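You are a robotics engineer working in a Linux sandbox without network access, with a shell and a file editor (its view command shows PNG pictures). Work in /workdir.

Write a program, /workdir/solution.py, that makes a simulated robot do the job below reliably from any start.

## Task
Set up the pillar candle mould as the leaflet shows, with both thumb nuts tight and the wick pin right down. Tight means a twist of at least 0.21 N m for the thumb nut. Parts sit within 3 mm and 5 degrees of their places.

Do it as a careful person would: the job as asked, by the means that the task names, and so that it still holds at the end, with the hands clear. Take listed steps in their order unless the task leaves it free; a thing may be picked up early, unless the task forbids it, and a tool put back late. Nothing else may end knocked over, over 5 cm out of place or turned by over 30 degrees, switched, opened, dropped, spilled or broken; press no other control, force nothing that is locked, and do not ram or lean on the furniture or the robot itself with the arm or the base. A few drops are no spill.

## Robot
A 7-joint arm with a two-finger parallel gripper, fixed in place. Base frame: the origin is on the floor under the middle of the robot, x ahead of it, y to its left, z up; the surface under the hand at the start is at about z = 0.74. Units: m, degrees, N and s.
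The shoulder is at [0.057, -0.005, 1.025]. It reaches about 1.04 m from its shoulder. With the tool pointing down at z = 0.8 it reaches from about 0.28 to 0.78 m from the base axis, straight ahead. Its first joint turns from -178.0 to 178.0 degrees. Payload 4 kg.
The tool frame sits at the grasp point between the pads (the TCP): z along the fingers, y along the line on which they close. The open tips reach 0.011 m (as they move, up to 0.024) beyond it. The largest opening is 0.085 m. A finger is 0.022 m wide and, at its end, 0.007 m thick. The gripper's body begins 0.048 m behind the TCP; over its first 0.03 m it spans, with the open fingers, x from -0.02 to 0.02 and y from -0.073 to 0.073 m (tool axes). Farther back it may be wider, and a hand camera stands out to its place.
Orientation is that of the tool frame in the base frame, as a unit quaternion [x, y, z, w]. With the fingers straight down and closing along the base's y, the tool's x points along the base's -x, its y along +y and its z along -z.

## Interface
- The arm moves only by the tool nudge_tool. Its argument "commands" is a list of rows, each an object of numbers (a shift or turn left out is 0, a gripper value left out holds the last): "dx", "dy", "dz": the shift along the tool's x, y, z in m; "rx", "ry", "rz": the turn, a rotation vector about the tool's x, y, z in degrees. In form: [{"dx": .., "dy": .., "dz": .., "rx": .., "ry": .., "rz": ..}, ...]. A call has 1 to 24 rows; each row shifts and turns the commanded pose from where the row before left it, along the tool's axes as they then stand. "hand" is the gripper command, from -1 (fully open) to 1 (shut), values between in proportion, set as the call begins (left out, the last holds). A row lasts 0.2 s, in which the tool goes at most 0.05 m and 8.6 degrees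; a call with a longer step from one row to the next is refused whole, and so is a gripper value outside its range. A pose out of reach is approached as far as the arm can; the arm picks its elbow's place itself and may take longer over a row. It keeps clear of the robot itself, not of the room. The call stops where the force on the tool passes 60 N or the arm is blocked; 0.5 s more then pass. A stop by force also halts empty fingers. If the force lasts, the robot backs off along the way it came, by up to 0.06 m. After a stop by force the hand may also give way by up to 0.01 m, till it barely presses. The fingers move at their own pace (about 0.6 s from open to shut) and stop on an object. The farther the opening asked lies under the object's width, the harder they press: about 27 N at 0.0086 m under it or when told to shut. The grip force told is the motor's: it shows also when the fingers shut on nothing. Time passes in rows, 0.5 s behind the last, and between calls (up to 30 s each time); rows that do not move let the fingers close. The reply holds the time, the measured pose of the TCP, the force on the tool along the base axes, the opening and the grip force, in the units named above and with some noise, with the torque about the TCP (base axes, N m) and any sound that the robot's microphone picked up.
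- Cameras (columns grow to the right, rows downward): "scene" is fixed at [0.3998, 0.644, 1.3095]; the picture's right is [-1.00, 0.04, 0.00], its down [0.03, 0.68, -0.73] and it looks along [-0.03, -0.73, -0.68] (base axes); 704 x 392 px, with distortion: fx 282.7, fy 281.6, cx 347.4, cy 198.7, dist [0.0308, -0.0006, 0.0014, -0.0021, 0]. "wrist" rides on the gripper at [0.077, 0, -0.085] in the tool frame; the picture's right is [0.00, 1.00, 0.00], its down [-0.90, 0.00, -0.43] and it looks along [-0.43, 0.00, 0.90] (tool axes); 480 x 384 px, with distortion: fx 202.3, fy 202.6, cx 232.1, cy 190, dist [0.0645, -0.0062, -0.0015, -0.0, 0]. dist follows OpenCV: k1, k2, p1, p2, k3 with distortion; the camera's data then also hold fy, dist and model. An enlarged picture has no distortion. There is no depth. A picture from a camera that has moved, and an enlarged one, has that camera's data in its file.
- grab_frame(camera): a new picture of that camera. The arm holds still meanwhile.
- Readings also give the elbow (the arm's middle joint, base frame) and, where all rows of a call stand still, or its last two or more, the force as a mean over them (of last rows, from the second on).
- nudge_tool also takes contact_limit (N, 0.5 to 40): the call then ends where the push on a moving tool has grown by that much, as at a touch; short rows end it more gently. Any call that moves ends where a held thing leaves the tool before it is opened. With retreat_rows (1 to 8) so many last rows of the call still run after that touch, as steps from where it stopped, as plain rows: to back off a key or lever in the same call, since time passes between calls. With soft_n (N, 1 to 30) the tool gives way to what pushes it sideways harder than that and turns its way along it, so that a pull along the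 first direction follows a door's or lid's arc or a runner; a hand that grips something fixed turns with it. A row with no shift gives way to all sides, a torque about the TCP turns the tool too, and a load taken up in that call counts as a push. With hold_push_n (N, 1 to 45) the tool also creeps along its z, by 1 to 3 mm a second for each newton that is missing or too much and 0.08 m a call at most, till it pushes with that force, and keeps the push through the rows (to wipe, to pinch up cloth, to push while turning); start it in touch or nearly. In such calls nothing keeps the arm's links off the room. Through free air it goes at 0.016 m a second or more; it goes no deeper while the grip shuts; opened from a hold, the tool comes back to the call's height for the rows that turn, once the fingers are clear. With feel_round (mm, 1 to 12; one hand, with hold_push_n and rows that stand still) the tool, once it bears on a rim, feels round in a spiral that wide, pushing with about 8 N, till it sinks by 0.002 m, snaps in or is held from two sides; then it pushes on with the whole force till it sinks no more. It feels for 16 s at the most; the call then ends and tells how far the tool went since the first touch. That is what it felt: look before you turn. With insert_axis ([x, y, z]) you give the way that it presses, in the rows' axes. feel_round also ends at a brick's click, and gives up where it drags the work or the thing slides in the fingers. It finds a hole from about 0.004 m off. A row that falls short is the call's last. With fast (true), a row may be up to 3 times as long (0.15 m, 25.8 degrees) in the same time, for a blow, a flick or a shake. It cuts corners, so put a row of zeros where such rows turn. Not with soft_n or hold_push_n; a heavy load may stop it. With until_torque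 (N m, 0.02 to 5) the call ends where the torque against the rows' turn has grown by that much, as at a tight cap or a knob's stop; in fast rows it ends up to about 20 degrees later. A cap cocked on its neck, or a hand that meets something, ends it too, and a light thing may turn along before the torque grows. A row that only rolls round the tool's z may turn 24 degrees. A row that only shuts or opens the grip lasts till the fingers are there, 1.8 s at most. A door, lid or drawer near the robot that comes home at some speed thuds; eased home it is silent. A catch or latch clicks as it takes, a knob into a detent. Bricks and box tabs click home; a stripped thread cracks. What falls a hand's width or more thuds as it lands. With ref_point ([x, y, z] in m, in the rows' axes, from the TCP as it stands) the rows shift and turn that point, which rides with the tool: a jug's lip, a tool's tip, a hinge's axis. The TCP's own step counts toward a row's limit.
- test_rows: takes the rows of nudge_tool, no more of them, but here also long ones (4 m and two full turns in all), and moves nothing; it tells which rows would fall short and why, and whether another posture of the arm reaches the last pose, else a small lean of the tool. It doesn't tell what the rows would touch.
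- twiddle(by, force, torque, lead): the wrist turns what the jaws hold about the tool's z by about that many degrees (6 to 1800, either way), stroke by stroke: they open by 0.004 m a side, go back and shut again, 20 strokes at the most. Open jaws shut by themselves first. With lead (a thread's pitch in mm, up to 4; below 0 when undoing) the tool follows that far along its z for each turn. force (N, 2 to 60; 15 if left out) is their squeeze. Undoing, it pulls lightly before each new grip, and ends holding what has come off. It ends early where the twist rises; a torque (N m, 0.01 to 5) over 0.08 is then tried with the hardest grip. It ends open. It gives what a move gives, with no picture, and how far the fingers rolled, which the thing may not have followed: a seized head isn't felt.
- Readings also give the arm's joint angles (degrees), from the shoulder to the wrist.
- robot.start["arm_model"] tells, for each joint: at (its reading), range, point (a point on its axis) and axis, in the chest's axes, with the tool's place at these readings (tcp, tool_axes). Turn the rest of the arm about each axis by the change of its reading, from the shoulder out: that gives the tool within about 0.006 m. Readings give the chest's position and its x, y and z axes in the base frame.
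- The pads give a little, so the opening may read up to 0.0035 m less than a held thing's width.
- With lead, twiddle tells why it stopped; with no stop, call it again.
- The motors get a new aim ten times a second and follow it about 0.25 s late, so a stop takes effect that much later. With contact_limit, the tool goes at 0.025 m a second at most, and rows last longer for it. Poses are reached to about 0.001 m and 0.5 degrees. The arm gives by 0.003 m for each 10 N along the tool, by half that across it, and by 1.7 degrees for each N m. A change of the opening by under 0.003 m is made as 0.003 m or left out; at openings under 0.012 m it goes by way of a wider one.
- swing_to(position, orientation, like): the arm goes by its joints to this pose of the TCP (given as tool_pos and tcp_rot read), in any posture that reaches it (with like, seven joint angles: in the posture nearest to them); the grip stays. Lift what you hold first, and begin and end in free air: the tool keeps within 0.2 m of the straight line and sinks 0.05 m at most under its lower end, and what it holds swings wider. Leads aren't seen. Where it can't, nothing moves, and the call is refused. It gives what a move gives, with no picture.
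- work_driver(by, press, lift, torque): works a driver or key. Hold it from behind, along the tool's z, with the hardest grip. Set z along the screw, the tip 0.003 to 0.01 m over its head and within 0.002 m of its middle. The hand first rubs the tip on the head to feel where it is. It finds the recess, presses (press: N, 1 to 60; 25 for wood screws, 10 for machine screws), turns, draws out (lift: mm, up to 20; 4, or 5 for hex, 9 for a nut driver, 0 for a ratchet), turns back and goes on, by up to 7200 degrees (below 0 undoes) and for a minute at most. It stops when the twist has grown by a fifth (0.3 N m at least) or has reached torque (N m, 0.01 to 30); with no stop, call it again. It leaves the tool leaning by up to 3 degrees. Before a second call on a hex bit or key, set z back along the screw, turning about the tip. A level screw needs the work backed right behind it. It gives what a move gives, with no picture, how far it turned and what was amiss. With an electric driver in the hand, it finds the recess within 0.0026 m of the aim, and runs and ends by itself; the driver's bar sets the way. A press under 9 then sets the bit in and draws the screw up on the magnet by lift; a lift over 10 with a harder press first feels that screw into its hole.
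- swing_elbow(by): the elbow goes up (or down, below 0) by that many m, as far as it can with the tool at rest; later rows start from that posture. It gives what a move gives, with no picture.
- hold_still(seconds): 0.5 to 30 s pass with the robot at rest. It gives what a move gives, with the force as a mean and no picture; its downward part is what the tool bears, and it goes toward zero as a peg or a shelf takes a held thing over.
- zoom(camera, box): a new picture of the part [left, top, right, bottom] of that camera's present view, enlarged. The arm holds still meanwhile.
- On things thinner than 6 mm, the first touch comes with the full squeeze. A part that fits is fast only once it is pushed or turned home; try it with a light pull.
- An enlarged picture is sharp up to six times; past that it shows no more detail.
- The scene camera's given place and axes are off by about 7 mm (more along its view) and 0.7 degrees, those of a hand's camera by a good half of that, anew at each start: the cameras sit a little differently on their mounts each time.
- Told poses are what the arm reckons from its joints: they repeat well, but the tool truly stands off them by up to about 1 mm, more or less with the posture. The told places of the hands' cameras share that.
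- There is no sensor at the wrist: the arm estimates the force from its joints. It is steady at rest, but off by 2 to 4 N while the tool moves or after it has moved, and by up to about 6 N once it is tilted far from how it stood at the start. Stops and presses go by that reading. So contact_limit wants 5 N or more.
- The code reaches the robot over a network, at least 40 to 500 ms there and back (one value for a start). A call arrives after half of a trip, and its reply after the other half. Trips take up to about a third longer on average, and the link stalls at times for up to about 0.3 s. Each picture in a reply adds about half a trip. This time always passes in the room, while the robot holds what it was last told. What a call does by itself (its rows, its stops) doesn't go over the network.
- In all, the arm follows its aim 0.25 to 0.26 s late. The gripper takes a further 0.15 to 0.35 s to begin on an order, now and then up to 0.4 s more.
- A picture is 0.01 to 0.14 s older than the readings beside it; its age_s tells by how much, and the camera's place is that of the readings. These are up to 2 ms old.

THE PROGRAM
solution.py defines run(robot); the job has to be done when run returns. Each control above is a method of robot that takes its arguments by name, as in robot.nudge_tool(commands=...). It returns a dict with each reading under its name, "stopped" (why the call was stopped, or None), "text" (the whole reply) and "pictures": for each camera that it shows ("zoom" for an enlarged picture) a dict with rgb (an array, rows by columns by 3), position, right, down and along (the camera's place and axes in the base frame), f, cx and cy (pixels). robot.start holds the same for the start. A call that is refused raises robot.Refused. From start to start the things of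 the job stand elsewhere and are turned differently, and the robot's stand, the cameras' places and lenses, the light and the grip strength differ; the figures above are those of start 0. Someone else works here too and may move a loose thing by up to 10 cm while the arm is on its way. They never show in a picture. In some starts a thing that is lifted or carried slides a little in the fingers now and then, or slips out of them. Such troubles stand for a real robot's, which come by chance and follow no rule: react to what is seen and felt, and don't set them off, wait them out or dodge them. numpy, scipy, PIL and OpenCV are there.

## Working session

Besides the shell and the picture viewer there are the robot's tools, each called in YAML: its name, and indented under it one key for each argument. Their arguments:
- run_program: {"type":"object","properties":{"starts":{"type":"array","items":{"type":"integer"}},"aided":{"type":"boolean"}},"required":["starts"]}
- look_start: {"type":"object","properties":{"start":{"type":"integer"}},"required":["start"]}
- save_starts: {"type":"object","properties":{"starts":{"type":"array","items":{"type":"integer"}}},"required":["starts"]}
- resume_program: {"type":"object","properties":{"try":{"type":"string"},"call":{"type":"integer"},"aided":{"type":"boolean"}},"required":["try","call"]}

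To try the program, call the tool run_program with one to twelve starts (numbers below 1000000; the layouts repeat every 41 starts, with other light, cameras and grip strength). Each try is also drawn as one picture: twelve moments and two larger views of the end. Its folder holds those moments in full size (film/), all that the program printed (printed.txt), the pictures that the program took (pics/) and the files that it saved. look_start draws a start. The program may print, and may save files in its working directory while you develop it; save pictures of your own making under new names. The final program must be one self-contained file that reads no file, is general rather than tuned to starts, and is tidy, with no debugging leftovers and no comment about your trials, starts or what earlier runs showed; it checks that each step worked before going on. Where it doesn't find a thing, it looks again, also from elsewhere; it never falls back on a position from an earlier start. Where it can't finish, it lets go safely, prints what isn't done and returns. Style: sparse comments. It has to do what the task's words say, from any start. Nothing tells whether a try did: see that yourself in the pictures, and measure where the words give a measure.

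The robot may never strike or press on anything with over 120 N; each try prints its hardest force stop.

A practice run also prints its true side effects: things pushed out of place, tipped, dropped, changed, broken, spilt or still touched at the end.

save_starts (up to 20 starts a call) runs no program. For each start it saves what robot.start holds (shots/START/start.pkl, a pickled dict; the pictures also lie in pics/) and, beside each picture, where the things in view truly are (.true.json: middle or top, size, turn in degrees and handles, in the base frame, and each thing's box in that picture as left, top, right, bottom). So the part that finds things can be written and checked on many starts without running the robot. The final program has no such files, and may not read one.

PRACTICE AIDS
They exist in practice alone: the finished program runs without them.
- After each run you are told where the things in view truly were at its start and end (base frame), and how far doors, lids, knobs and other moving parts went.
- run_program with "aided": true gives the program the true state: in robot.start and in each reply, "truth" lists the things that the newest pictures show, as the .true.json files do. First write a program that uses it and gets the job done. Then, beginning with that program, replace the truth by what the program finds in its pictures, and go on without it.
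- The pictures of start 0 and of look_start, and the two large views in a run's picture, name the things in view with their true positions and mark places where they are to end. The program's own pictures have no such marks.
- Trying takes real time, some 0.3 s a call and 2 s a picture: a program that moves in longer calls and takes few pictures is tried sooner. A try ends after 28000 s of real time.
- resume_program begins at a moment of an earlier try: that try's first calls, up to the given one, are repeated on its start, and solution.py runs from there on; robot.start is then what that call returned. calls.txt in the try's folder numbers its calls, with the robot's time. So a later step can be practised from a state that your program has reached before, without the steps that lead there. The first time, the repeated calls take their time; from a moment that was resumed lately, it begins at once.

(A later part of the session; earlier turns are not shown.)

```bash
cd /workdir && cat src/50_plan.py src/55_bench.py src/58_arm.py
```

```text
CARRY = TABLE + 0.158
REACH = 0.727
LIFT = {PIN: 0.038}


class Grasp:
    """The tool's pose in the part's axes; the lowest corner of the fingertips is at the height of spot."""

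    def __init__(self, spot, yaw, tilt, width, play, depth, cost=0.0):
        self.width, self.open = width, min(width + play, FULL_OPENING)
        self.cost = cost + abs(tilt) / 8
        slant = np.radians(abs(tilt))
        lift = depth * np.cos(slant) + 0.011 * np.sin(slant)
        self.tool = (shift(*spot) @ shift(z=lift) @ turn('z', yaw) @ turn('x', 180) @ turn('y', tilt)
                     @ shift(z=depth - tip_reach(width)))


def grasps(shape):
    tilts = (0, -10, 10, -20, 20, -30, 30, -40, 40)
    if shape is HALF:
        return [Grasp((0.0258 * np.cos(np.radians(a)), 0.0258 * np.sin(np.radians(a)), 0.058), a + side, tilt, 0.005, 0.017, 0.01,
                      abs(abs(a) - 45) / 10) for a in (-65, -55, -45, -35, -15, 15, 35, 45, 55, 65) for side in (-90, 90) for tilt in tilts]
    if shape is CLIP:
        return [Grasp((0, y, z), side, tilt, 0.018, 0.014, depth, cost) for side in (-90, 90) for tilt in tilts + (-5, 5, -15, 15)
                for y, z, depth, cost in ((0.003, 0.044, 0.008, 0), (0.0075, 0.048, 0.005, 4))]
    if shape is BRIDGE:
        return ([Grasp((0, 0, 0.0025), 0, tilt, 0.022, 0.014, 0.004) for tilt in tilts[:5]]
                + [Grasp((0, 0, 0.0128), yaw, tilt, 0.016, 0.014, 0.004, 4) for yaw in range(0, 180, 30) for tilt in tilts[:5]])
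    if shape is FOOT:
        return [Grasp((0, 0, 0.0178), yaw, tilt, 0.065, 0.014, 0.004) for yaw in (-50, -35, -20, 20, 35, 50) for tilt in tilts[:7]]
    low, width, depth = {PLUG: (0.012, 0.048, 0.004), COLLAR: (0.0085, 0.057, 0.006), NUT: (0.005, 0.029, 0.006),
                         PIN: (0.111, 0.018, 0.008)}[shape]
    return [Grasp((0, 0, low), 0, tilt, width, 0.014, depth) for tilt in tilts]


def twins(shape, pose):
    """The poses in which a part looks and fits the same."""
    return [pose @ turn('z', a) for a in np.arange(0, 360, shape.period or 15)]


def pulled_in(tool):
    """The pose moved towards the robot, if need be, till the arm reaches it."""
    arm = wrist(tool) - SHOULDER
    allowed = np.sqrt(max(REACH ** 2 - arm[2] ** 2, 0.01))
    return shift(*(arm[:2] * min(0.0, allowed / norm(arm[:2]) - 1))) @ tool


def climb(tool, bottom):
    """Poses up from the tool's, till a point now at height bottom clears everything on the table."""
    rise = max(CARRY - bottom, 0.01)
    return [pulled_in(raised(tool, h)) for h in np.linspace(0, rise, int(rise / 0.02) + 2)[1:]]


def lowest(shape, pose):
    return apply(pose, shape.skin())[:, 2].min()


def gap(solids, cloud):
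    """The least distance between posed shapes and a cloud of points."""
    least = 0.05
    for shape, pose in solids:
        local = apply(inv(pose), cloud)
        extent = shape.skin()
        local = local[((local > extent.min(0) - 0.02) & (local < extent.max(0) + 0.02)).all(1)]
        least = min(least, shape.distance(local).min(initial=1))
    return least


def posture_cost(tool, spare=1):
    """What a pose costs the arm; spare scales the reserve that is kept from the arm's limits."""
    if stretch(tool) > REACH - 0.005 * spare or abs(roll(tool)) > 155 - 5 * spare or norm(wrist(tool)[:2] - SHOULDER[:2]) < 0.2:
        return np.inf
    return 100 * max(0.0, stretch(tool) - 0.68) + max(0.0, abs(roll(tool)) - 100) / 25


def access_cost(shape, pose, grasp, cloud, lift, spare=1):
    """What it costs to come from above to a part with this grasp and to leave again; inf if that can't be done.

    The part has to go straight up by lift before it is free; with a lift of 0 it is left where it is.
    """
    tool = pose @ grasp.tool
    cost = max(posture_cost(tool, spare), posture_cost(raised(tool, lift), spare))
    if not np.isfinite(cost):
        return cost
    hands = [draw_hand(opening) for opening in (grasp.width, grasp.open)]
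    if min(lowest(part, tool) for part in hands + [FITTINGS]) < TABLE + 0.0015 * spare:
        return np.inf
    near = cloud[norm(cloud[:, :2] - tool[:2, 3]) < 0.25]
    way = climb(tool, lowest(shape, pose) if lift else lowest(hands[1], tool))
    room = min(gap([(hands[0], tool)], near), *(gap([(hands[1], T), (FITTINGS, T)], near) for T in [tool] + way))
    swept = gap([(shape, T @ inv(grasp.tool)) for T in way if lift and apart(T, tool) > MM], cloud)
    if room < 0.0015 * spare or swept < 0.003 * spare:
        return np.inf
    return cost + max(0.0, 0.008 - room) * 600


def best_access(shape, poses, grasp, cloud, lift, limit=np.inf, spare=1):
    """The cheapest of the poses to take or leave a part in with this grasp, as (cost, pose)."""
    best = limit, None
    for bound, pose in sorted(((posture_cost(T @ grasp.tool, spare), T) for T in poses), key=lambda entry: entry[0]):
        if bound >= best[0]:
            break
        cost = access_cost(shape, pose, grasp, cloud, lift, spare)
        if cost < best[0]:
            best = cost, pose
    return best


def plan_touch(shape, pose, choices, cloud):
    """The best of the grasps for a part that stays in its place, made out for that very pose."""
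    best = np.inf, None
    for grasp in sorted(choices, key=lambda g: g.cost):
        cost, twin = best_access(shape, twins(shape, pose), grasp, cloud, 0, best[0] - grasp.cost, 0.5)
        if twin is not None:
            grasp.tool = inv(pose) @ twin @ grasp.tool
            best = cost + grasp.cost, grasp
    if best[1] is None:
        raise Trouble(f'the hand cannot get at the {shape.name}')
    return best[1]


def plan_transfer(shape, start, goals, cloud, lift):
    """The best grasp to bring a part to one of the goals, with the twins of start and goal that it is meant for."""
    best = np.inf, None
    for grasp in sorted(grasps(shape), key=lambda g: g.cost):
        taking, source = best_access(shape, twins(shape, start), grasp, cloud, LIFT.get(shape, 0.01), best[0] - grasp.cost)
        if source is not None:
            leaving, goal = best_access(shape, goals, grasp, cloud, lift, best[0] - grasp.cost - taking)
            if goal is not None:
                best = grasp.cost + taking + leaving, (grasp, source, goal)
    note('plan', shape.name, best[0])  #DEV
    return best[1]
class Setback(Exception):
    """A step went wrong and can be tried again."""


class Trouble(Exception):
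    """The job cannot go on."""


class Thing:
    """A part. Its seat is where it is fitted, in the foot's axes; a lost part keeps its last known pose."""

    def __init__(self, shape):
        self.shape, self.pose, self.seat = shape, None, None
        self.lost, self.finished = True, False

    def skin(self):
        return apply(self.pose, self.shape.skin())


class Bench:
    """What is known of the things on the table."""

    def __init__(self):
        self.things = [Thing(shape) for shape in (FOOT, PLUG, COLLAR, NUT, NUT, BLOCK, PIN, CLIP, CLIP, BRIDGE, HALF, HALF)]
        self.foot = self.things[0]
        self.leaflet = Thing(LEAFLET)
        self.ground = None

    def known(self, without=None):
        return [t for t in self.things if not t.lost and t is not without]

    def fitted(self, shape=None):
        return [t for t in self.things if t.seat is not None and shape in (None, t.shape)]

    def loose(self, shape):
        return [t for t in self.things if t.seat is None and t.shape is shape]

    def around(self, thing):
        return [(t.shape, t.pose) for t in self.known(thing) if apart(t.pose, thing.pose) < 0.2]

    def cloud(self, without):
        return np.vstack([t.skin() for t in self.known(without) + [self.leaflet]])

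    def put(self, thing, pose):
        """Notes where a thing is; what is fitted to the foot goes with it."""
        if thing is self.foot and thing.pose is not None:
            pose = min(twins(FOOT, pose), key=lambda T: angle_between(T, thing.pose))
            for part in self.fitted():
                part.pose = pose @ inv(thing.pose) @ part.pose
        thing.pose, thing.lost = pose, False

    def taken(self, shape, pose):
        """Whether a known thing fills the room that a part would have at this pose."""
        skin = apply(pose, shape.skin())
        return any(gap([(t.shape, t.pose)], skin) < -0.003 or norm(t.skin().mean(0) - skin.mean(0)) < 0.012
                   for t in self.known())

    def free_spots(self, thing):
        """Clear places, among the places where parts have lain, that the arm reaches well; the best first."""
        hull = cv2.convexHull(self.ground)
        xs, ys = (np.arange(a, b, 0.02) for a, b in zip(self.ground.min(0), self.ground.max(0)))
        grid = np.array([p for p in itertools.product(xs, ys) if cv2.pointPolygonTest(hull, tuple(map(float, p)), True) > 0])
        room = cKDTree(self.cloud(thing)[:, :2]).query(grid)[0]
        merit = np.minimum(room, 0.1) - 0.3 * np.maximum(abs(norm(grid - SHOULDER[:2]) - 0.5) - 0.06, 0)
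        spots = []
        for _ in range(3):
            spots.append(grid[merit.argmax()])
            merit[norm(grid - spots[-1]) < 0.06] = -np.inf
        return spots


class Arm:
    """Moves the tool to absolute poses, and keeps the newest readings and what the hand holds."""

    def __init__(self, robot):
        self.robot = robot
        self.held = self.grasp = None
        self.read(robot.start)
        self.aim = self.pose.copy()

    def read(self, reply):
        self.pose = shift(*reply['tool_pos'])
        self.pose[:3, :3] = Rotation.from_quat(reply['tcp_rot']).as_matrix()
        self.opening = reply['gripper_width']
        self.force = np.array(reply['force'])
        self.joints = reply['joint angles']
        self.reply = reply  #DEV
        if self.held:
            self.held.pose = self.pose @ inv(self.grasp.tool)
        return reply

    def call(self, name, **options):
        """Runs a control after which the commanded pose is not known."""
        reply = self.read(getattr(self.robot, name)(**options))
        self.aim = self.pose.copy()
        return reply

    def side(self):
        return 1 if self.joints[6] > 0 else -1

    def path(self, start, goal, step):
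        """Poses along a straight line, rolling the way round that the last joint allows."""
        first = roll(start)
        if abs(first) > 120 and first * self.joints[6] < 0:
            first -= 360 * np.sign(first)
        spin = roll(goal) - first + azimuth(wrist(goal)) - azimuth(wrist(start))
        if angle_between(start, goal) < 30 and abs(spin) > 180:
            spin = wrap(spin)
        rest = Rotation.from_matrix((turn('z', spin) @ start)[:3, :3].T @ goal[:3, :3]).as_rotvec()
        way = goal[:3, 3] - start[:3, 3]
        count = int(max(1, np.ceil(norm(way) / step), np.ceil((abs(spin) + np.degrees(norm(rest))) / 8)))
        poses = []
        for part in np.arange(1, count + 1) / count:
            T = turn('z', spin * part) @ start @ twists(np.r_[0, 0, 0, rest * part])[0]
            T[:3, 3] = start[:3, 3] + way * part
            poses.append(T)
        return poses

    def follow(self, poses, **options):
        """Runs through the poses; returns why it stopped, or None."""
        for first in range(0, len(poses), 24):
            rows = []
            for T in poses[first:first + 24]:
                step = inv(self.aim) @ T
                values = np.r_[step[:3, 3], Rotation.from_matrix(step[:3, :3]).as_rotvec(degrees=True)]
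                rows.append(dict(zip(('dx', 'dy', 'dz', 'rx', 'ry', 'rz'), values.tolist())))
                self.aim = T
            stopped = self.read(self.robot.nudge_tool(commands=rows, **options))['stopped']
            miss = inv(self.aim) @ self.pose
            miss = np.r_[miss[:3, 3], Rotation.from_matrix(miss[:3, :3]).as_rotvec()]
            if stopped or 'hold_push_n' in options or norm(miss[:3]) > 0.01 or norm(miss[3:]) > 0.04:
                self.aim = self.pose.copy()
            elif 'contact_limit' not in options:
                self.aim = self.aim @ twists(0.35 * miss)[0]
            if self.held and self.opening < self.grasp.width / 2:
                self.held.lost, name, self.held = True, self.held.shape.name, None
                raise Setback(f'the {name} slipped out of the fingers')
            if stopped:
                note('stopped', stopped[:90])  #DEV
                return stopped
        return None

    def move(self, *goals, step=0.04, **options):
        poses = []
        for goal in goals:
            poses += self.path(poses[-1] if poses else self.aim, goal, step)
        return self.follow(poses, **options)

    def bottom(self, tool):
        """The lowest point of the hand and its load with the tool at this pose."""
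        load = [lowest(self.held.shape, tool @ inv(self.grasp.tool))] if self.held else []
        return min([lowest(draw_hand(self.opening), tool), lowest(FITTINGS, tool)] + load)

    def aloft(self, tool):
        return raised(tool, max(0.0, CARRY - self.bottom(tool)))

    def ascent(self, tool):
        bottom = self.bottom(tool)
        return climb(tool, bottom) if bottom < CARRY - 0.004 else []

    def travel(self, goal):
        """Goes to a pose by way of a height that clears everything on the table."""
        way = self.ascent(self.aim) + self.ascent(goal)[::-1] + [goal]
        poses = []
        for pose in way:
            poses += [pulled_in(T) for T in self.path(poses[-1] if poses else self.aim, pose, 0.04)]
        stopped = self.follow(poses)
        if stopped:
            raise Setback(f'the arm was stopped on its way: {stopped}')

    def rise(self):
        self.move(*self.ascent(self.aim), step=0.02)

    def settle(self, goal):
        """Comes down the last few millimetres to a pose in steps that take out the sideways error."""
        for height in (0.003, 0.0015, 0, 0, 0, 0):
            self.move(raised(goal, height), step=0.01)
            note('settle', self.pose[:3, 3] - goal[:3, 3])  #DEV
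            if height == 0 and apart(self.pose, goal) < 0.35 * MM:
                return
            self.aim[:2, 3] += 0.3 * (self.pose[:2, 3] - self.aim[:2, 3])

    def ease(self):
        """Takes the push off the tool."""
        for _ in range(3):
            if self.force[2] > 5:
                self.follow([raised(self.aim, 0.0003 * (self.force[2] - 2))], contact_limit=40)
        self.aim = self.pose.copy()

    def grip(self, opening):
        self.read(self.robot.nudge_tool(commands=[{}], hand=float(np.clip(1 - 2 * opening / FULL_OPENING, -1, 1))))

    def release(self):
        self.held = None
        self.grip(self.grasp.open)

    def unfold(self, goal):
        """Swings to a pose with the elbow on top."""
        posture = [azimuth(wrist(goal)), 20, 0, 80, 0, 80, roll(goal)]
        self.call('swing_to', position=goal[:3, 3].tolist(), like=[float(q) for q in posture],
                  orientation=Rotation.from_matrix(goal[:3, :3]).as_quat().tolist())
```

```bash
cd /workdir && cat src/60_eyes.py
```

```text
AREA = (0.2, -0.42), (0.98, 0.62)
IN_BLOCK = shift(z=0.0062)
MATCH = 0.52


class Eyes:
    """Finds and measures things with the wrist camera."""

    def __init__(self, robot, arm, bench):
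        self.robot, self.arm, self.bench = robot, arm, bench
        self.lens = robot.start['pictures']['wrist']
        self.mount = np.zeros(6)
        self.camera = inv(arm.pose) @ View(self.lens, arm.pose, FULL_OPENING, self.mount).told

    def zoom(self, box):
        picture = self.robot.zoom(camera='wrist', box=[int(round(v)) for v in box])['pictures']['zoom']
        return View(picture, self.arm.pose, self.arm.opening, self.mount)

    def look(self, points, margin=0.005):
        """An enlarged picture of the points."""
        d = apply(inv(self.arm.pose @ self.camera @ twists(self.mount)[0]), points)
        d[:, 2] = np.maximum(d[:, 2], 0.02)
        x = d[:, :2] / d[:, 2:]
        x = x * (1 + self.lens['dist'][0] * np.minimum((x * x).sum(1, keepdims=True), 3))
        size = np.array(self.lens['rgb'].shape[1::-1])
        pixels = np.clip(x * self.lens['f'] + [self.lens['cx'], self.lens['cy']], 0, size)
        extent = np.ptp(pixels, axis=0) + 2 * margin * self.lens['f'] / np.median(d[:, 2])
        half = size * np.clip((extent / size).max(), 1 / 6, 0.9) / 2
        middle = np.clip((pixels.min(0) + pixels.max(0)) / 2, half, size - half)
        return self.zoom(np.r_[middle - half, middle + half])

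    def fit(self, thing, span, views=None, pivot=None):
        views = views or [self.look(thing.skin(), (span[0] + 2) * MM)]
        if not thing.shape.period and pivot is None:
            span = (*span[:5], 0)
        if thing.shape is PIN and pivot is None:
            span, pivot = (*span[:3], 3, 3, 0), thing.pose @ shift(z=0.12)
        fit = Fit(thing.shape, thing.pose, views, span, self.bench.around(thing), pivot)
        show(fit, 'see')  #DEV
        return fit

    def measure(self, thing, span, views=None):
        """Takes a thing's pose from a new picture, or finds that it is no longer there."""
        fit = self.fit(thing, span, views)
        if fit.quality < MATCH:
            thing.lost = True
            raise Setback(f'the {thing.shape.name} is not where it was')
        self.bench.put(thing, fit.pose)

    def vantage(self, point, side, height, back=0.0):
        """A tool pose from which the camera looks down at a point, leaning outwards if that is far."""
        for slant in range(0, 50, 5):
            tool = self.arm.aloft(shift(*point[:2], TABLE) @ turn('z', azimuth(point)) @ turn('y', -slant) @ turn('z', side)
                                  @ shift(back - 0.06, 0, height) @ turn('x', 180))
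            if stretch(tool) < REACH - 0.01:
                break
        return pulled_in(tool)

    def wide_views(self):
        return [self.zoom((0, 10, 256, 215)), self.zoom((224, 10, 480, 215))]

    def sweep(self, radius, side):
        views = []
        for angle in side * np.arange(-42, 43, 14.0) + 12 - 6 * side:
            spot = SHOULDER[:2] + radius * np.array([np.cos(np.radians(angle)), np.sin(np.radians(angle))])
            self.arm.travel(pulled_in(self.arm.aloft(hand_down((*spot, TABLE + 0.28), angle + 90 * side))))
            views += self.wide_views()
        return views

    def circle(self, point):
        views = []
        for side in self.arm.side() * np.array([100, 0, -100]):
            self.arm.travel(self.vantage(point, side, 0.26, 0.03))
            views += self.wide_views()
        return views

    def recognise(self, thing, plan):
        """Takes the best match for a lost thing in a plan of the table, if there is one."""
        shape, best = thing.shape, 0
        if shape is PIN:
            block = self.bench.loose(BLOCK)[0]
            guesses = [] if block.lost else [(1, block.pose @ IN_BLOCK)]
        else:
            guesses = [(score, T) for score, T in plan.candidates(shape, 4) if score > 0.1 and not self.bench.taken(shape, T)]
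        found = None
        for score, guess in guesses:
            views = [v for v in plan.views if v.shows(v.project(apply(guess, shape.face)), -10).any()]
            others = [(t.shape, t.pose) for t in self.bench.known() if apart(t.pose, guess) < 0.2]
            span = (1, 1, 0, 3, 3, 0) if shape is PIN else (5, 5, 0, 0, 0, 10 if shape.period else 0)
            fit = Fit(shape, guess, views, span, others)
            note('match', shape.name, score, fit.quality, fit.pose)  #DEV
            if fit.quality > MATCH and score * fit.quality > best:
                best, found = score * fit.quality, fit.pose
        if found is not None:
            self.bench.put(thing, found)

    def recognise_all(self, views, area):
        plan = Plan(views, *area)
        for thing in self.bench.things:
            if thing.lost:
                self.recognise(thing, plan)
        return not any(thing.lost for thing in self.bench.things)

    def calibrate_on(self, foot):
        views = []
        for side, height, back in ((140, 0.2, 0.04), (70, 0.25, -0.02), (0, 0.19, 0), (-70, 0.19, 0.06), (-140, 0.23, 0))[::self.arm.side()]:
            self.arm.travel(self.vantage(foot[:3, 3], side, height, back))
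            views.append(self.look(apply(foot, FOOT.skin())))
        mount, foot, quality = calibrate(foot, views, self.mount)
        note('calibration', mount * 1000, quality, foot)  #DEV
        if quality > 0.7:
            self.mount = mount
            self.bench.put(self.bench.foot, foot)

    def survey(self):
        """Finds the foot, corrects the camera's mount on it, and finds the parts."""
        side = self.arm.side()
        self.arm.unfold(hand_down((0.5, 0.1 - 0.35 * side, TABLE + 0.28), 60 * side))
        for radius in (0.58, 0.45, 0.66):
            views = self.sweep(radius, side)
            if self.bench.foot.lost:
                self.calibrate_on(Plan(views, *AREA).candidates(FOOT, 1)[0][1])
            for view in views:
                view.mount(self.mount)
            if not self.bench.foot.lost and self.recognise_all(views, AREA):
                self.bench.leaflet.pose = Plan(views, *AREA).leaflet()
                self.bench.ground = np.float32([t.pose[:2, 3] for t in self.bench.things])
                return
            side = -side
        raise Trouble('not found: ' + ', '.join(t.shape.name for t in self.bench.things if t.lost))

    def find_lost(self):
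        """Looks for what is lost: round its last place first, then all over the table."""
        lost = [t for t in self.bench.things if t.lost]
        if not lost:
            return
        if any(t.shape is PIN for t in lost):
            self.bench.loose(BLOCK)[0].lost = True
        point = lost[0].pose[:3, 3]
        if self.recognise_all(self.circle(point), (point[:2] - 0.22, point[:2] + 0.22)):
            return
        for radius in (0.58, 0.45):
            if self.recognise_all(self.sweep(radius, self.arm.side()), AREA):
                return
        raise Trouble('not found: ' + ', '.join(t.shape.name for t in self.bench.things if t.lost))
```

```bash
cd /workdir && cat src/70_job.py
```

```text
# Where each part goes, in the foot's axes (a nut: where its thread starts), in the leaflet's order.
SEATS = {
    PLUG: [shift(z=0.016)],
    HALF: [turn('z', a) @ shift(x=-0.0002, z=0.020) for a in (0, 180)],
    CLIP: [turn('z', a) @ shift(y=0.0402, z=0.016) for a in (0, 180)],
    COLLAR: [shift(z=0.0928)],
    BRIDGE: [shift(z=0.1137)],
    NUT: [shift(x=x, z=0.133) for x in (-0.06, 0.06)],
    PIN: [shift(z=0.0263)],
}
# How far over its seat a part first meets the work, and which fitted part it has to be lined up with.
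ENTRY = {PLUG: 0.0105, HALF: 0.080, CLIP: 0.084, COLLAR: 0.0072, BRIDGE: 0.0263, NUT: 0.007, PIN: 0.1094}
GUIDE = {CLIP: HALF, COLLAR: HALF, PIN: BRIDGE}
BRIDGE_TOP = 0.1257
PITCH = 1.25
TORQUES = 0.29, 0.29, 0.25, 0.225
SLACK = 0.0018
STUD_REACH = 0.698


def stud_reach(foot):
    return max(norm((foot @ seat)[:2, 3] - SHOULDER[:2]) for seat in SEATS[NUT])


class Job:
    def __init__(self, robot):
        self.robot, self.arm, self.bench = robot, Arm(robot), Bench()
        self.eyes = Eyes(robot, self.arm, self.bench)
        self.foot = self.bench.foot

    # Taking and leaving

    def reach_for(self, thing, grasp, level=None):
        """Brings the open fingers round a part, looking on the way whether it is still there."""
        arm, eyes = self.arm, self.eyes
        arm.rise()
        arm.grip(grasp.open)
        arm.travel(pulled_in(arm.aloft(thing.pose @ grasp.tool)))
        eyes.measure(thing, (6, 6, 0, 0, 0, 6))
        tool = thing.pose @ grasp.tool
        hover = (level or thing.skin()[:, 2].max()) + 0.008 - arm.bottom(tool)
        arm.move(*[T for T in arm.ascent(tool)[::-1] if T[2, 3] > tool[2, 3] + hover], pulled_in(raised(tool, hover)))
        eyes.measure(thing, (3, 3, 0, 0, 0, 3))
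        tool = thing.pose @ grasp.tool
        arm.move(pulled_in(raised(tool, hover - 0.005)))
        arm.move(raised(tool, 0.0008), step=0.003, contact_limit=8)
        note('down', arm.pose[:3, 3] - tool[:3, 3], arm.force)  #DEV
        if norm(arm.pose[:3, 3] - tool[:3, 3]) > 0.003:
            raise Setback(f'the fingers did not get round the {thing.shape.name}')

    def take_hold(self, thing, grasp, level=None):
        arm = self.arm
        self.reach_for(thing, grasp, level)
        arm.grasp = copy.copy(grasp)
        arm.grip(0)
        note('grip', arm.opening, arm.force)  #DEV
        if abs(arm.opening - grasp.width) > 0.0045:
            thing.lost = True
            arm.release()
            raise Setback(f'the fingers missed the {thing.shape.name}')
        arm.held = thing

    def measure_hold(self):
        """Finds how the part lies in the fingers."""
        arm, thing = self.arm, self.arm.held
        pivot = arm.pose @ shift(z=tip_reach(arm.opening) - 0.008)
        views = [self.eyes.look(thing.skin(), 0.006)]
        fit = self.eyes.fit(thing, (2, 1, 2, 1.5, 2.5, 1.5), views, pivot)
        if fit.quality < 0.62:
            views = [self.eyes.look(thing.skin(), 0.02)]
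            fit = max(fit, self.eyes.fit(thing, (8, 0.5, 10, 1, 20, 1), views, pivot), key=lambda f: f.quality)
        if fit.quality < 0.4:
            raise Setback(f'the {thing.shape.name} has turned in the fingers')
        thing.pose = fit.pose
        arm.grasp.tool = inv(fit.pose) @ arm.pose

    def table_poses(self, thing):
        return [shift(*spot, TABLE) @ turn('z', a) for spot in self.bench.free_spots(thing) for a in range(0, 360, 30)]

    def set_down(self):
        """Stands the held part on a clear place, if possible so that it can be fitted from there."""
        arm, thing = self.arm, self.arm.held
        cloud = self.bench.cloud(thing)
        options = sorted(((access_cost(thing.shape, T, arm.grasp, cloud, 0.01, 0.5), T) for T in self.table_poses(thing)),
                         key=lambda option: option[0])
        poses = [T for cost, T in options if cost < np.inf]
        if not poses:
            raise Trouble(f'there is no room to set the {thing.shape.name} down')
        pose = next((T for T in poses[:12] if self.plan_fitting(thing, T)), poses[0])
        arm.travel(raised(pose, 0.015) @ arm.grasp.tool)
        self.measure_hold()
        arm.move(raised(pose, 0.008) @ arm.grasp.tool)
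        arm.move(raised(pose, -0.004) @ arm.grasp.tool, step=0.002, contact_limit=6)
        arm.release()
        thing.pose = pose
        arm.rise()

    def pick(self, thing, plan):
        grasp, thing.pose, _ = plan
        self.take_hold(thing, grasp)
        self.arm.move(raised(self.arm.aim, LIFT.get(thing.shape, 0.01)), step=0.01)

    def move_aside(self, things):
        """Stands the first of the things that can be gripped on a clear place."""
        for thing in things:
            if thing.shape in (FOOT, BLOCK, PIN) or thing.seat is not None:
                continue
            plan = plan_transfer(thing.shape, thing.pose, self.table_poses(thing), self.bench.cloud(thing), 0.01)
            if plan:
                self.pick(thing, plan)
                self.set_down()
                return
        raise Trouble(f'the {things[0].shape.name} cannot be gripped where it is')

    def plan_slide(self):
        """The least shift of the foot that lets the hand stand over both studs, and the things in its way."""
        foot = self.foot
        others = [(t, t.skin()) for t in self.bench.known(foot) + [self.bench.leaflet] if t.seat is None]
        options = []
        for dx, dy, a in itertools.product(np.arange(-0.12, 0.02, 0.004), np.arange(-0.04, 0.041, 0.01), range(-20, 21, 5)):
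            way = apply(turn('z', azimuth(foot.pose[:3, 3])), np.array([dx, dy, 0]))
            goal = shift(*way) @ foot.pose @ turn('z', a)
            if stud_reach(goal) < STUD_REACH - 0.005:
                options.append((norm(way) + abs(a) * MM + (norm(way) > 0.042), goal))
        best = np.inf, None, None
        for cost, goal in sorted(options, key=lambda option: option[0]):
            if cost < best[0]:
                blocking = [t for t, skin in others if gap([(FOOT, goal)], skin) < 0.008]
                cost += sum(np.inf if t.shape in (BLOCK, PIN, LEAFLET) else 0.03 for t in blocking)
                best = min(best, (cost, goal, blocking), key=lambda option: option[0])
        if best[1] is None:
            raise Trouble('the foot is out of reach and there is no room to slide it')
        note('slide foot', best[1][:3, 3] - foot.pose[:3, 3], heading(inv(foot.pose) @ best[1]), [t.shape.name for t in best[2]])  #DEV
        return best[1:]

    def bring_foot_in(self):
        arm, foot = self.arm, self.foot
        goal, blocking = self.plan_slide()
        if blocking:
            self.move_aside(blocking)
            return
        studs = foot.skin()[foot.skin()[:, 2] > TABLE + 0.03]
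        self.take_hold(foot, plan_touch(FOOT, foot.pose, grasps(FOOT), np.vstack([self.bench.cloud(foot), studs])), TABLE + 0.026)
        way = goal[:3, 3] - foot.pose[:3, 3]
        arm.move(shift(*way / (norm(way) + MM) * 0.002) @ goal @ inv(foot.pose) @ arm.pose, step=0.002, contact_limit=30)
        arm.move(arm.pose)
        arm.release()
        arm.rise()
        self.eyes.measure(foot, (6, 6, 0, 0, 0, 4))

    # Fitting

    def free_seats(self, shape):
        return [S for S in SEATS[shape]
                if not any(apart(S, t.seat) < 0.01 and (shape is not HALF or angle_between(S, t.seat) < 90)
                           for t in self.bench.fitted(shape))]

    def target(self, shape, seat):
        """A seat's pose, shifted to meet the parts that guide to it as they really stand."""
        goal = self.foot.pose @ seat
        mouth = raised(goal, ENTRY[shape])[:3, 3]
        offsets = [apply(t.pose @ inv(self.foot.pose @ t.seat), mouth) - mouth
                   for t in self.bench.fitted(GUIDE.get(shape, FOOT))]
        return shift(*np.mean(offsets, 0)[:2]) @ goal if offsets else goal

    def measure_work(self, shape):
        self.eyes.measure(self.foot, (4, 4, 1, 0, 0, 2))
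        guides = self.bench.fitted(GUIDE.get(shape, FOOT))
        if guides:
            points = np.vstack([t.skin() for t in guides])
            views = [self.eyes.look(points[points[:, 2] > points[:, 2].max() - 0.012])]
            for guide in guides:
                guide.pose = self.foot.pose @ guide.seat
            for guide in guides:
                fit = self.eyes.fit(guide, (1.5, 1.5, 0, 0, 0, 2), views)
                if fit.quality > MATCH:
                    guide.pose = fit.pose

    def push_home(self, shape, goal):
        """Lowers the held part into its seat, feeling for the way where it catches; tells if it got there."""
        arm = self.arm
        tool = goal @ arm.grasp.tool
        if shape is HALF:
            aside = goal @ shift(x=0.0027) @ arm.grasp.tool
            arm.move(raised(aside, ENTRY[HALF] + 0.003))
            if arm.move(raised(aside, 0.014), step=0.004, contact_limit=8):
                return False
            arm.settle(raised(tool, 0.0075))
            if not arm.move(raised(tool, 0.0045), step=0.002, contact_limit=8):
                arm.settle(raised(tool, 0.001))
        else:
            arm.settle(raised(tool, ENTRY[shape] + 0.0012))
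        for force in (8, 8, 18, 28):
            arm.move(raised(tool, -0.003), step=0.002, contact_limit=force)
            short = arm.pose[2, 3] - tool[2, 3]
            note('in', force, arm.pose[:3, 3] - tool[:3, 3], arm.force)  #DEV
            if short < (0.004 if shape in (PLUG, PIN) else 0.0015):
                if shape in (CLIP, COLLAR, HALF):  #DEV
                    arm.move(raised(tool, -0.006), step=0.001, contact_limit=12)  #DEV
                    note('firm', arm.pose[:3, 3] - tool[:3, 3], arm.force)  #DEV
                    arm.ease()  #DEV
                return True
            if force == 8:
                arm.follow([arm.aim] * 4, hold_push_n=10, feel_round=2.5)
                note('felt', arm.pose[:3, 3] - tool[:3, 3], arm.force, arm.reply['stopped'])  #DEV
                arm.ease()
                tool[:2, 3] = arm.pose[:2, 3]
            if arm.pose[2, 3] - tool[2, 3] > ENTRY[shape] - 0.003:
                return False
        return False

    def insert(self, thing, seat):
        arm, shape = self.arm, thing.shape
        for _ in range(3):
            self.measure_hold()
            self.measure_work(shape)
            over = raised(self.target(shape, seat), ENTRY[shape] + 0.009) @ arm.grasp.tool
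            if access_cost(shape, self.foot.pose @ seat, arm.grasp, self.bench.cloud(thing), ENTRY[shape] + 0.003, 0) == np.inf:
                raise Setback(f'the {shape.name} cannot be fitted as it is held')
            arm.travel(over) if apart(arm.pose, over) > 0.01 else arm.move(over)
            self.measure_hold()
            if self.push_home(shape, self.target(shape, seat)):
                return
            arm.move(raised(arm.aim, over[2, 3] - arm.aim[2, 3]), step=0.004)
            arm.rise()
        raise Setback(f'the {shape.name} does not go into its seat')

    def check_seat(self, thing, seat):
        """Looks whether a part that was let go sits in its place."""
        thing.pose = self.foot.pose @ seat
        self.eyes.measure(thing, (3, 3, 4, 2, 2, 4))
        error = inv(self.foot.pose @ seat) @ thing.pose
        middle = thing.shape.skin().mean(0)
        note('seated', thing.shape.name, error)  #DEV
        if norm(apply(error, middle) - middle) > 0.005 or lean(error) > 4:
            raise Setback(f'the {thing.shape.name} is not in its seat')
        thing.seat = seat

    def seat_poses(self, shape):
        return [T for S in self.free_seats(shape) for T in twins(shape, self.foot.pose @ S)]

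    def plan_fitting(self, thing, pose):
        shape = thing.shape
        return plan_transfer(shape, pose, self.seat_poses(shape), self.bench.cloud(thing), ENTRY[shape] + 0.003)

    def fetch(self, shape):
        """Picks up a part so that it can be fitted, or else makes that easier."""
        things = sorted(self.bench.loose(shape), key=lambda t: -apart(t.pose, shift(*SHOULDER)))
        for thing in things:
            plan = self.plan_fitting(thing, thing.pose)
            if plan:
                self.pick(thing, plan)
                return
        self.move_aside(things + sorted(self.bench.known(), key=lambda t: apart(t.pose, things[0].pose))[1:4])

    def fit_held(self):
        arm, thing, shape = self.arm, self.arm.held, self.arm.held.shape
        _, goal = best_access(shape, self.seat_poses(shape), arm.grasp, self.bench.cloud(thing), ENTRY[shape] + 0.003, spare=0.6)
        if goal is None:
            self.set_down()
            return
        seat = inv(self.foot.pose) @ goal
        arm.travel(pulled_in(arm.aloft(goal @ arm.grasp.tool)))
        self.insert(thing, seat)
        if shape is NUT and lean(arm.pose) < 2:
            arm.held, thing.seat = None, seat
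            return
        arm.release()
        arm.move(pulled_in(raised(arm.aim, 0.04)), step=0.01)
        self.check_seat(thing, seat)

    # Finishing a fitted part

    def press(self, thing):
        """Presses on the top of the plug or the pin with the fingertips, which also tells how high it stands."""
        arm, shape = self.arm, thing.shape
        top = np.array([0, 0, shape.levels[-1]])
        home = self.foot.pose @ thing.seat
        home[:2, 3] = apply(thing.pose, top)[:2]
        opening = 0.02 if shape is PLUG else 0.0
        tool = home @ plan_touch(shape, home, [Grasp(top, 0, tilt, opening, 0, 0) for tilt in (0, -8, 8, -16, 16)],
                                 self.bench.cloud(thing)).tool
        arm.travel(raised(tool, 0.016))
        arm.grip(opening)
        arm.move(raised(tool, 0.008))
        for options in ({'contact_limit': 25}, {'contact_limit': 40}, {'hold_push_n': 45}):
            if 'contact_limit' in options:
                arm.move(raised(tool, -0.016), step=0.001, **options)
            else:
                arm.follow([arm.aim] * 12, **options)
            proud = arm.pose[2, 3] - tool[2, 3]
            note('pressed', proud * 1000, arm.force)  #DEV
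            arm.move(raised(tool, max(proud, 0) + 0.002), step=0.004)
            if proud < -0.0004:
                break
        arm.move(raised(tool, 0.016))
        if proud > 0.001:
            raise Setback(f'the {shape.name} is not right down')

    def misfit(self, thing):
        """Looks from above how far a fitted part is shifted or turned, as a share of what is allowed."""
        self.eyes.measure(thing, (3, 3, 0, 0, 0, 7))
        error = inv(self.foot.pose @ thing.seat) @ thing.pose
        note('misfit', thing.shape.name, error)  #DEV
        return max(norm(error[:2, 3]) / 0.003, abs(heading(error)) / 5)

    def view_work(self):
        side = np.clip(roll(self.arm.pose), -130, 130)
        self.arm.travel(self.eyes.vantage(self.foot.pose[:3, 3], side, 0.18))
        self.eyes.measure(self.foot, (4, 4, 1, 0, 0, 2))

    def square(self, thing):
        """Sets a half or a clip right in its place, where it has some play."""
        arm = self.arm
        for limit in (0.45, 0.6, 0.9):
            self.view_work()
            if self.misfit(thing) < limit:
                return
            grasp = plan_touch(thing.shape, thing.pose, grasps(thing.shape), self.bench.cloud(thing))
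            self.take_hold(thing, grasp)
            goal = self.foot.pose @ thing.seat @ grasp.tool
            arm.move(raised(goal, arm.pose[2, 3] - goal[2, 3]), step=0.001, contact_limit=10)
            arm.release()
            thing.pose = self.foot.pose @ thing.seat
        self.view_work()
        if self.misfit(thing) > 1:
            print(f'A {thing.shape.name} stays askew.')

    def slack(self, nut):
        """How far a nut stands over the bridge."""
        return nut.pose[2, 3] - self.foot.pose[2, 3] - BRIDGE_TOP

    def twiddle(self, nut, **options):
        arm = self.arm
        if apart(arm.pose, nut.pose) > 0.003 or arm.pose[2, 3] > nut.pose[2, 3] + 0.033 or lean(arm.pose) > 2:
            self.reach_for(nut, plan_touch(NUT, nut.pose, grasps(NUT)[:1], self.bench.cloud(nut)))
        reply = arm.call('twiddle', lead=PITCH, **options)
        nut.pose = raised(nut.pose, -min(reply['fingers rolled'] / 360 * PITCH * MM, self.slack(nut)))
        self.eyes.measure(nut, (2, 2, 5, 0, 0, 0))
        note('twiddle', options, reply['stopped'], reply['fingers rolled'], reply['strokes'], 'slack', self.slack(nut) * 1000, arm.pose[:3, 3] - nut.pose[:3, 3])  #DEV
        return reply

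    def run_down(self, nut):
        """Spins a nut down to just over the bridge, which would rock on the collar if one side were pressed."""
        left = (nut.seat[2, 3] - BRIDGE_TOP) / MM / PITCH * 360
        for _ in range(8):
            reply = self.twiddle(nut, by=min(1800, left, max(60, (self.slack(nut) / MM + 1) / PITCH * 360)))
            left -= reply['fingers rolled']
            if left < 30 or reply['stopped'] or self.slack(nut) < 0:
                if self.slack(nut) < SLACK:
                    return
                left = (self.slack(nut) / MM - 0.8) / PITCH * 360
        raise Trouble('a thumb nut does not run down its stud')

    def tighten(self, nut):
        for torque in TORQUES:
            if 'torque asked for' in (self.twiddle(nut, by=720, torque=torque)['stopped'] or ''):
                break
        else:
            raise Trouble('a thumb nut does not get tight')
        if self.slack(nut) > SLACK + 0.0007:
            raise Trouble('a thumb nut is stuck short of the bridge')

    # The whole

    def next_step(self):
        """Does the next thing that is due; tells if there was one."""
        bench = self.bench
        high_nuts = [t for t in bench.fitted(NUT) if not t.finished and self.slack(t) > SLACK]
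        if bench.ground is None:
            self.eyes.survey()
        elif any(t.lost for t in bench.things):
            self.eyes.find_lost()
        elif stud_reach(self.foot.pose) > STUD_REACH and not bench.fitted() and not self.arm.held:
            self.bring_foot_in()
        elif high_nuts:
            self.run_down(high_nuts[0])
        else:
            return self.follow_leaflet()
        return True

    def follow_leaflet(self):
        finish = {PLUG: self.press, HALF: self.square, CLIP: self.square, NUT: self.tighten, PIN: self.press}
        held = self.arm.held
        for shape in SEATS:
            due = [t for t in self.bench.fitted(shape) if shape in finish and not t.finished]
            if held and held.shape is shape:
                self.fit_held()
            elif held and (due or self.bench.loose(shape)):
                self.set_down()
            elif self.bench.loose(shape):
                self.fetch(shape)
            elif due:
                thing = min(due, key=lambda t: apart(t.pose, self.arm.pose))
                finish[shape](thing)
                thing.finished = True
            else:
                continue
            return True
        return False

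    def assemble(self):
        for _ in range(90):
            checkpoint(self)  #DEV
            try:
                if not self.next_step():
                    return
            except Setback as setback:
                print(f'Trying again: {setback}.')
                note('SETBACK', setback)  #DEV
        raise Trouble('too many setbacks')

    def withdraw(self):
        if self.arm.held:
            self.set_down()
        self.arm.rise()
        self.arm.move(pulled_in(raised(self.arm.aim, 0.06)))


def run(robot):
    job = Job(robot)
    restore(job)  #DEV
    try:
        job.assemble()
        print('The mould is set up.')
    except Trouble as trouble:
        print(f'Stopped: {trouble}.')
    job.withdraw()
```

```bash
cd /workdir && cat dev/hooks.py dev/wrap.py dev/mm.py dev/t_plan.py dev/replay.py dev/ft.py dev/calls.py; ls runs; cp -r src bak/src_c
```

```text
STATE=None
def _fmt(v):
    if isinstance(v,np.ndarray):
        if v.shape==(4,4):
            r=Rotation.from_matrix(v[:3,:3]).as_euler('xyz',degrees=True)
            return '<%.1f %.1f %.1f|%.1f %.1f %.1f>'%(*(v[:3,3]*1000),*r)
        if abs(v).max()<0.2 and v.shape==(3,): return '[%.1f %.1f %.1f]mm'%tuple(v*1000)
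        return '['+' '.join('%.1f'%a for a in v.ravel())+']'
    if isinstance(v,(float,np.floating)): return '%.3g'%v
    return str(v)
def _calls(): return len(REC.log)-1+(STATE[0] if STATE else 0) if 'REC' in globals() else 0
def note(*a): print('#%d'%_calls(),*[_fmt(v) for v in a],flush=True)
_shown=[0]
def show(fit,tag):
    import os
    d=inv(fit.pivot)@fit.pose@inv(fit.guess)@fit.pivot
    _shown[0]+=1
    note('o%d'%_shown[0],tag,fit.shape.name,'q%.2f n%d'%(fit.quality,fit.count),'d',d)
    ims=[]
    for v in fit.views[:4]:
        im=v.image[:,:,::-1].astype(np.uint8).copy()
        P,_=visible_edges(fit.shape,fit.pose,v,fit.others)
        for u in v.project(apply(fit.pose,P)): cv2.circle(im,tuple(int(round(a*16)) for a in u),12,(0,255,0),-1,cv2.LINE_AA,4)
        cv2.putText(im,'%s %s q%.2f'%(tag,fit.shape.name,fit.quality),(3,378),0,0.5,(255,255,0),1)
        ims.append(cv2.resize(im,(480,384)))
    cv2.imwrite(globals().get('OUT','')+'o%03d.jpg'%_shown[0],np.hstack(ims),[1,92])
import pickle as _pk, io as _io
def _shapes(): return {s.name:s for s in (FOOT,PLUG,HALF,CLIP,COLLAR,BRIDGE,NUT,PIN,BLOCK)}
def checkpoint(job):
    b=job.bench; a=job.arm
    st=dict(things=[{k:v for k,v in vars(t).items() if k!='shape'} for t in b.things],
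        bench={k:v for k,v in vars(b).items() if k not in('things','foot','leaflet')},leaflet=b.leaflet.pose,
        job={k:v for k,v in vars(job).items() if k not in('robot','arm','bench','eyes','foot')},
        mount=job.eyes.mount,camera=job.eyes.camera,lens={k:v for k,v in job.eyes.lens.items() if k!='rgb'},aim=a.aim,
        held=b.things.index(a.held) if a.held else None,grasp=vars(a.grasp) if a.grasp else None)
    _pk.dump(st,open('state%03d.pkl'%_calls(),'wb'))
    note('== checkpoint')
def restore(job):
    if not STATE: return False
    import base64
    st=_pk.loads(base64.b64decode(STATE[1])); b=job.bench; a=job.arm
    for t,d in zip(b.things,st['things']): vars(t).update(d)
    vars(b).update(st['bench']); b.leaflet.pose=st['leaflet']; vars(job).update(st['job'])
    job.eyes.mount=st['mount']; job.eyes.camera=st['camera']; a.aim=st['aim']
    if st['grasp']: a.grasp=Grasp.__new__(Grasp); vars(a.grasp).update(st['grasp'])
    if st['held'] is not None: a.held=b.things[st['held']]
    return True




# ---- development recorder
import pickle as _pk
class _Rec:
    def __init__(s, robot):
        s._r=robot; s.start=robot.start; s.Refused=robot.Refused; s.log=[('start',{},s._strip(robot.start))]
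    def _strip(s,rep):
        r=dict(rep); r['pictures']={k:{a:b for a,b in p.items() if a!='rgb'} for k,p in rep.get('pictures',{}).items()}
        for k in('scene','wrist'): r.pop(k,None)
        return r
    def __getattr__(s,name):
        def f(**kw):
            try: rep=getattr(s._r,name)(**kw)
            except s.Refused as e:
                s.log.append((name,kw,str(e))); raise
            s.log.append((name,kw,s._strip(rep))); return rep
        return f
_run=run
def run(robot):
    if STATE:
        import base64
        robot.start.setdefault('pictures',{})
        robot.start['pictures']['wrist']=dict(_pk.loads(base64.b64decode(STATE[1]))['lens'],rgb=np.zeros((384,480,3),np.uint8))
    rec=_Rec(robot)
    globals()['REC']=rec
    try: _run(rec)
    finally: _pk.dump(rec.log,open('log.pkl','wb'))
import sys,cv2,numpy as np,glob,os
# mm.py dir ncols [-r] names...
d=sys.argv[1]; n=int(sys.argv[2]); names=sys.argv[3:]; rot=False; sc=1
if names[0]=='-r': rot=True; names=names[1:]
if names[0].startswith('-s'): sc=float(names[0][2:]); names=names[1:]
ims=[]
for x in names:
    for f in sorted(glob.glob(os.path.join(d,x+'.[pj][np]g'))):
        im=cv2.imread(f)
        if rot: im=im[::-1,::-1].copy()
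        if sc!=1: im=cv2.resize(im,None,fx=sc,fy=sc,interpolation=cv2.INTER_AREA if sc<1 else cv2.INTER_CUBIC)
        cv2.putText(im,os.path.basename(f)[:-4],(3,14),0,0.5,(255,0,255),1); ims.append(im)
h=max(i.shape[0] for i in ims); w=max(i.shape[1] for i in ims)
ims=[cv2.copyMakeBorder(i,0,h-i.shape[0],0,w-i.shape[1],0) for i in ims]
while len(ims)%n: ims.append(ims[0]*0)
cv2.imwrite('/workdir/dev/v.png',np.vstack([np.hstack(ims[i:i+n]) for i in range(0,len(ims),n)]))
import sys; sys.path.insert(0,'/workdir/dev')
from rp import *
import time
exec(''.join(open(f).read() for f in sorted(glob.glob('/workdir/src/*.py'))))
def note(*a): note.last=a
NM={'mould foot':FOOT,'mould plug':PLUG,'mould half':HALF,'mould clip':CLIP,'pouring collar':COLLAR,'mould bridge':BRIDGE,'thumb nut':NUT,'wick pin':PIN,'pin block':BLOCK}
LF={1:(.716,.176,-4),2:(.748,.131,14),3:(.798,.244,-10),4:(.841,-.038,0),5:(.724,.156,5),8:(.855,.094,-6),10:(.796,.235,-7),11:(.696,.06,-1),13:(.826,.187,-5),14:(.708,.102,-7),17:(.84,.147,6),19:(.774,.121,3),0:(.788,.165,-12)}
def tpose(th):
    T=shift(*th['centre'][:2],TABLE)@turn('z',th['yaw'])
    return T@shift(-0.0139) if th['name']=='mould half' else T@IN_BLOCK if th['name']=='wick pin' else T
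for s in map(int,sys.argv[1:]):
    b=Bench(); tr=[t for t in truth(s) if t['name'] in NM]
    for t in tr:
        th=next(x for x in b.things if x.lost and x.shape is NM[t['name']]); b.put(th,tpose(t))
    l=LF.get(s,(1.2,0,0)); b.leaflet.pose=shift(l[0],l[1],TABLE)@turn('z',l[2])@turn('y',30)
    b.ground=np.float32([t.pose[:2,3] for t in b.known()])
    job=Job.__new__(Job); job.bench=b; job.foot=b.foot
    out=f'{s}: stud {stud_reach(b.foot.pose):.3f}'; t0=time.time()
    if stud_reach(b.foot.pose)>STUD_REACH:
        goal,bl=job.plan_slide(); out+=f' slide {((goal-b.foot.pose)[:2,3]*1000).round()} {note.last[2]:.0f} {note.last[3]}'; b.foot.pose=goal
        for t in bl: t.pose=job.table_poses(t)[0]
    for shape in SEATS:
        while [t for t in b.loose(shape) if not t.lost]:
            thing=max((t for t in b.loose(shape) if not t.lost),key=lambda t:apart(t.pose,shift(*SHOULDER)))
            seats=[T for S in job.free_seats(shape) for T in twins(shape,b.foot.pose@S)]; cloud=b.cloud(thing)
            p=plan_transfer(shape,thing.pose,seats,cloud,ENTRY[shape]+0.003); out+=f' | {shape.name} {note.last[2]:.1f}'
            if p is None:
                p=plan_transfer(shape,thing.pose,job.table_poses(thing),cloud,0.01); out+=f' RE{note.last[2]:.1f}'
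                if p is None or out.count('RE')>3: thing.seat=job.free_seats(shape)[0]; thing.pose=b.foot.pose@thing.seat
                else: thing.pose=p[2]
                continue
            out+=f' t{lean(p[0].tool):.0f}' if lean(p[0].tool)>1 else ''
            thing.pose=p[2]; thing.seat=inv(b.foot.pose)@p[2]
            if shape is NUT: thing.pose=raised(thing.pose,-0.0073)
        for thing in b.fitted(shape):
          try:
            if shape in(PLUG,PIN):
                g=plan_touch(shape,thing.pose,[Grasp((0,0,shape.levels[-1]),0,tilt,0.02*(shape is PLUG),0,0) for tilt in (0,-8,8,-16,16)],b.cloud(thing)); out+=f' p{lean(g.tool):.0f}'
            if shape in(HALF,CLIP,NUT):
                g=plan_touch(shape,thing.pose,grasps(shape)[:1 if shape is NUT else None],b.cloud(thing)); out+=f' s{lean(g.tool):.0f}'
          except Trouble as e: out+=' TROUBLE'
    print(out,f'{time.time()-t0:.0f}s',flush=True)
# replays a run's own solution.py on its log and collects the fits
import sys,pickle,os,io,contextlib; sys.path.insert(0,'/workdir/dev')
from rp import *
class Fake:
    class Refused(Exception): pass
    def __init__(s,log):
        s.log=log; s.i=0; s.start=s.full(log[0][2])
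    def full(s,r):
        r=dict(r); r['pictures']={k:rgb(p) for k,p in r['pictures'].items()}; return r
    def __getattr__(s,name):
        def f(**kw):
            s.i+=1
            if s.i>=len(s.log): raise KeyboardInterrupt
            n,k,r=s.log[s.i]; assert n==name,(s.i,n,name)
            if isinstance(r,str): raise s.Refused(r)
            return s.full(r)
        return f
for d in sys.argv[1:]:
    src=open(d+'/solution.py').read(); src=src[:src.index('# ---- development recorder')]
    G={'__name__':'x'}; exec(src,G); fits=[]; rob=Fake(loadlog(d))
    V0=G['View'].__init__
    def init(s,picture,tool,opening,mount): V0(s,picture,tool,opening,mount); s.src=({k:v for k,v in picture.items() if k!='rgb'},tool,opening)
    G['View'].__init__=init
    M0=G['View'].mount
    def mnt(s,c): M0(s,c); s.m=c
    G['View'].mount=mnt
    def show(f,tag):
        fits.append(dict(o=len(fits)+1,call=rob.i,shape=f.shape.name,guess=f.guess,pivot=f.pivot,span=f.span,pose=f.pose,q=f.quality,n=f.count,
           others=[(s.name,T) for s,T in f.others],views=[(*v.src,v.m) for v in f.views],by=[x.function for x in __import__('inspect').stack()[2:5]]))
    G['show']=show; G['checkpoint']=lambda j:None; G['note']=lambda *a:None
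    try:
        with contextlib.redirect_stdout(io.StringIO()): G['run'](rob)
    except BaseException as e: print('ended',repr(e)[:80])
    pickle.dump(fits,open(d+'/fits.pkl','wb')); print(d,len(fits),rob.i,len(rob.log))
import sys; sys.path.insert(0,'/workdir/dev')
from det import *
SH={s.name:s for s in (FOOT,PLUG,HALF,CLIP,COLLAR,BRIDGE,NUT,PIN,BLOCK)}
def fits(dirs,shape=None,by=None):
    for d in dirs:
        for f in pickle.load(open(d+'/fits.pkl','rb')):
            if shape in(None,f['shape']) and (by is None or set(by)&set(f['by'])):
                f['V']=[View(rgb(p),T,w,m) for p,T,w,m in f['views']]; f['O']=[(SH[n],T) for n,T in f['others']]; f['d']=d
                f['sp']=np.r_[f['span'][:3]/MM,np.degrees(f['span'][3:])]
                yield f
def six(T): return np.r_[T[:3,3]*1000,Rotation.from_matrix(T[:3,:3]).as_rotvec(degrees=True)].round(1)
def tune(draw,dims,cases,steps=(0.5,0.25,0.12)):
    def score(d):
        s=draw(**d); return np.mean([Fit(s,P,V,span,O).quality for P,V,span,O in cases])
    best=score(dims); print('first',round(best,3))
    for st in steps:
        for rep in range(3):
            ch=False
            for k in dims:
                for sg in(-1,1):
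                    d=dict(dims); d[k]+=sg*st; q=score(d)
                    if q>best+1e-3: best,dims,ch=q,d,True
            if not ch: break
        print(round(best,3),{k:round(v,2) for k,v in dims.items()},flush=True)
    return dims
import sys,pickle,numpy as np
from scipy.spatial.transform import Rotation as R
np.set_printoptions(precision=1,suppress=True,linewidth=200)
log=pickle.load(open(sys.argv[1]+'/log.pkl','rb')); a,b=map(int,sys.argv[2:4]); prev=None
def P(r):
    T=np.eye(4); T[:3,3]=r['tool_pos']; T[:3,:3]=R.from_quat(r['tcp_rot']).as_matrix(); return T
def six(T): return np.r_[T[:3,3]*1000,R.from_matrix(T[:3,:3]).as_rotvec(degrees=True)]
for i,(n,k,r) in enumerate(log):
    if isinstance(r,str):
        if a<=i<=b: print(i,n,r)
        continue
    if 'tool_pos' not in r: continue
    if a<=i<=b and n!='zoom':
        C=np.eye(4)
        for row in k.get('commands',[]):
            D=np.eye(4); D[:3,3]=[row.get(x,0) for x in('dx','dy','dz')]; D[:3,:3]=R.from_rotvec([row.get(x,0) for x in('rx','ry','rz')],degrees=True).as_matrix(); C=C@D
        print(i,n[:5],len(k.get('commands',[])),{x:y for x,y in k.items() if x!='commands'},'cmd',six(C),'got',six(np.linalg.inv(prev)@P(r)),'F',np.array(r['force']),(r['stopped'] or '')[:20])
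    prev=P(r)
002_start1
003_start0
004_start0
005_start0
006_start1
006_start10
006_start11
006_start13
006_start14
006_start17
006_start19
006_start2
006_start3
006_start4
006_start5
006_start8
007_start0
008_start4
009_start0
010_start0
011_start0
012_start0
013_start0
014_start1
014_start2
014_start4
014_start8
```

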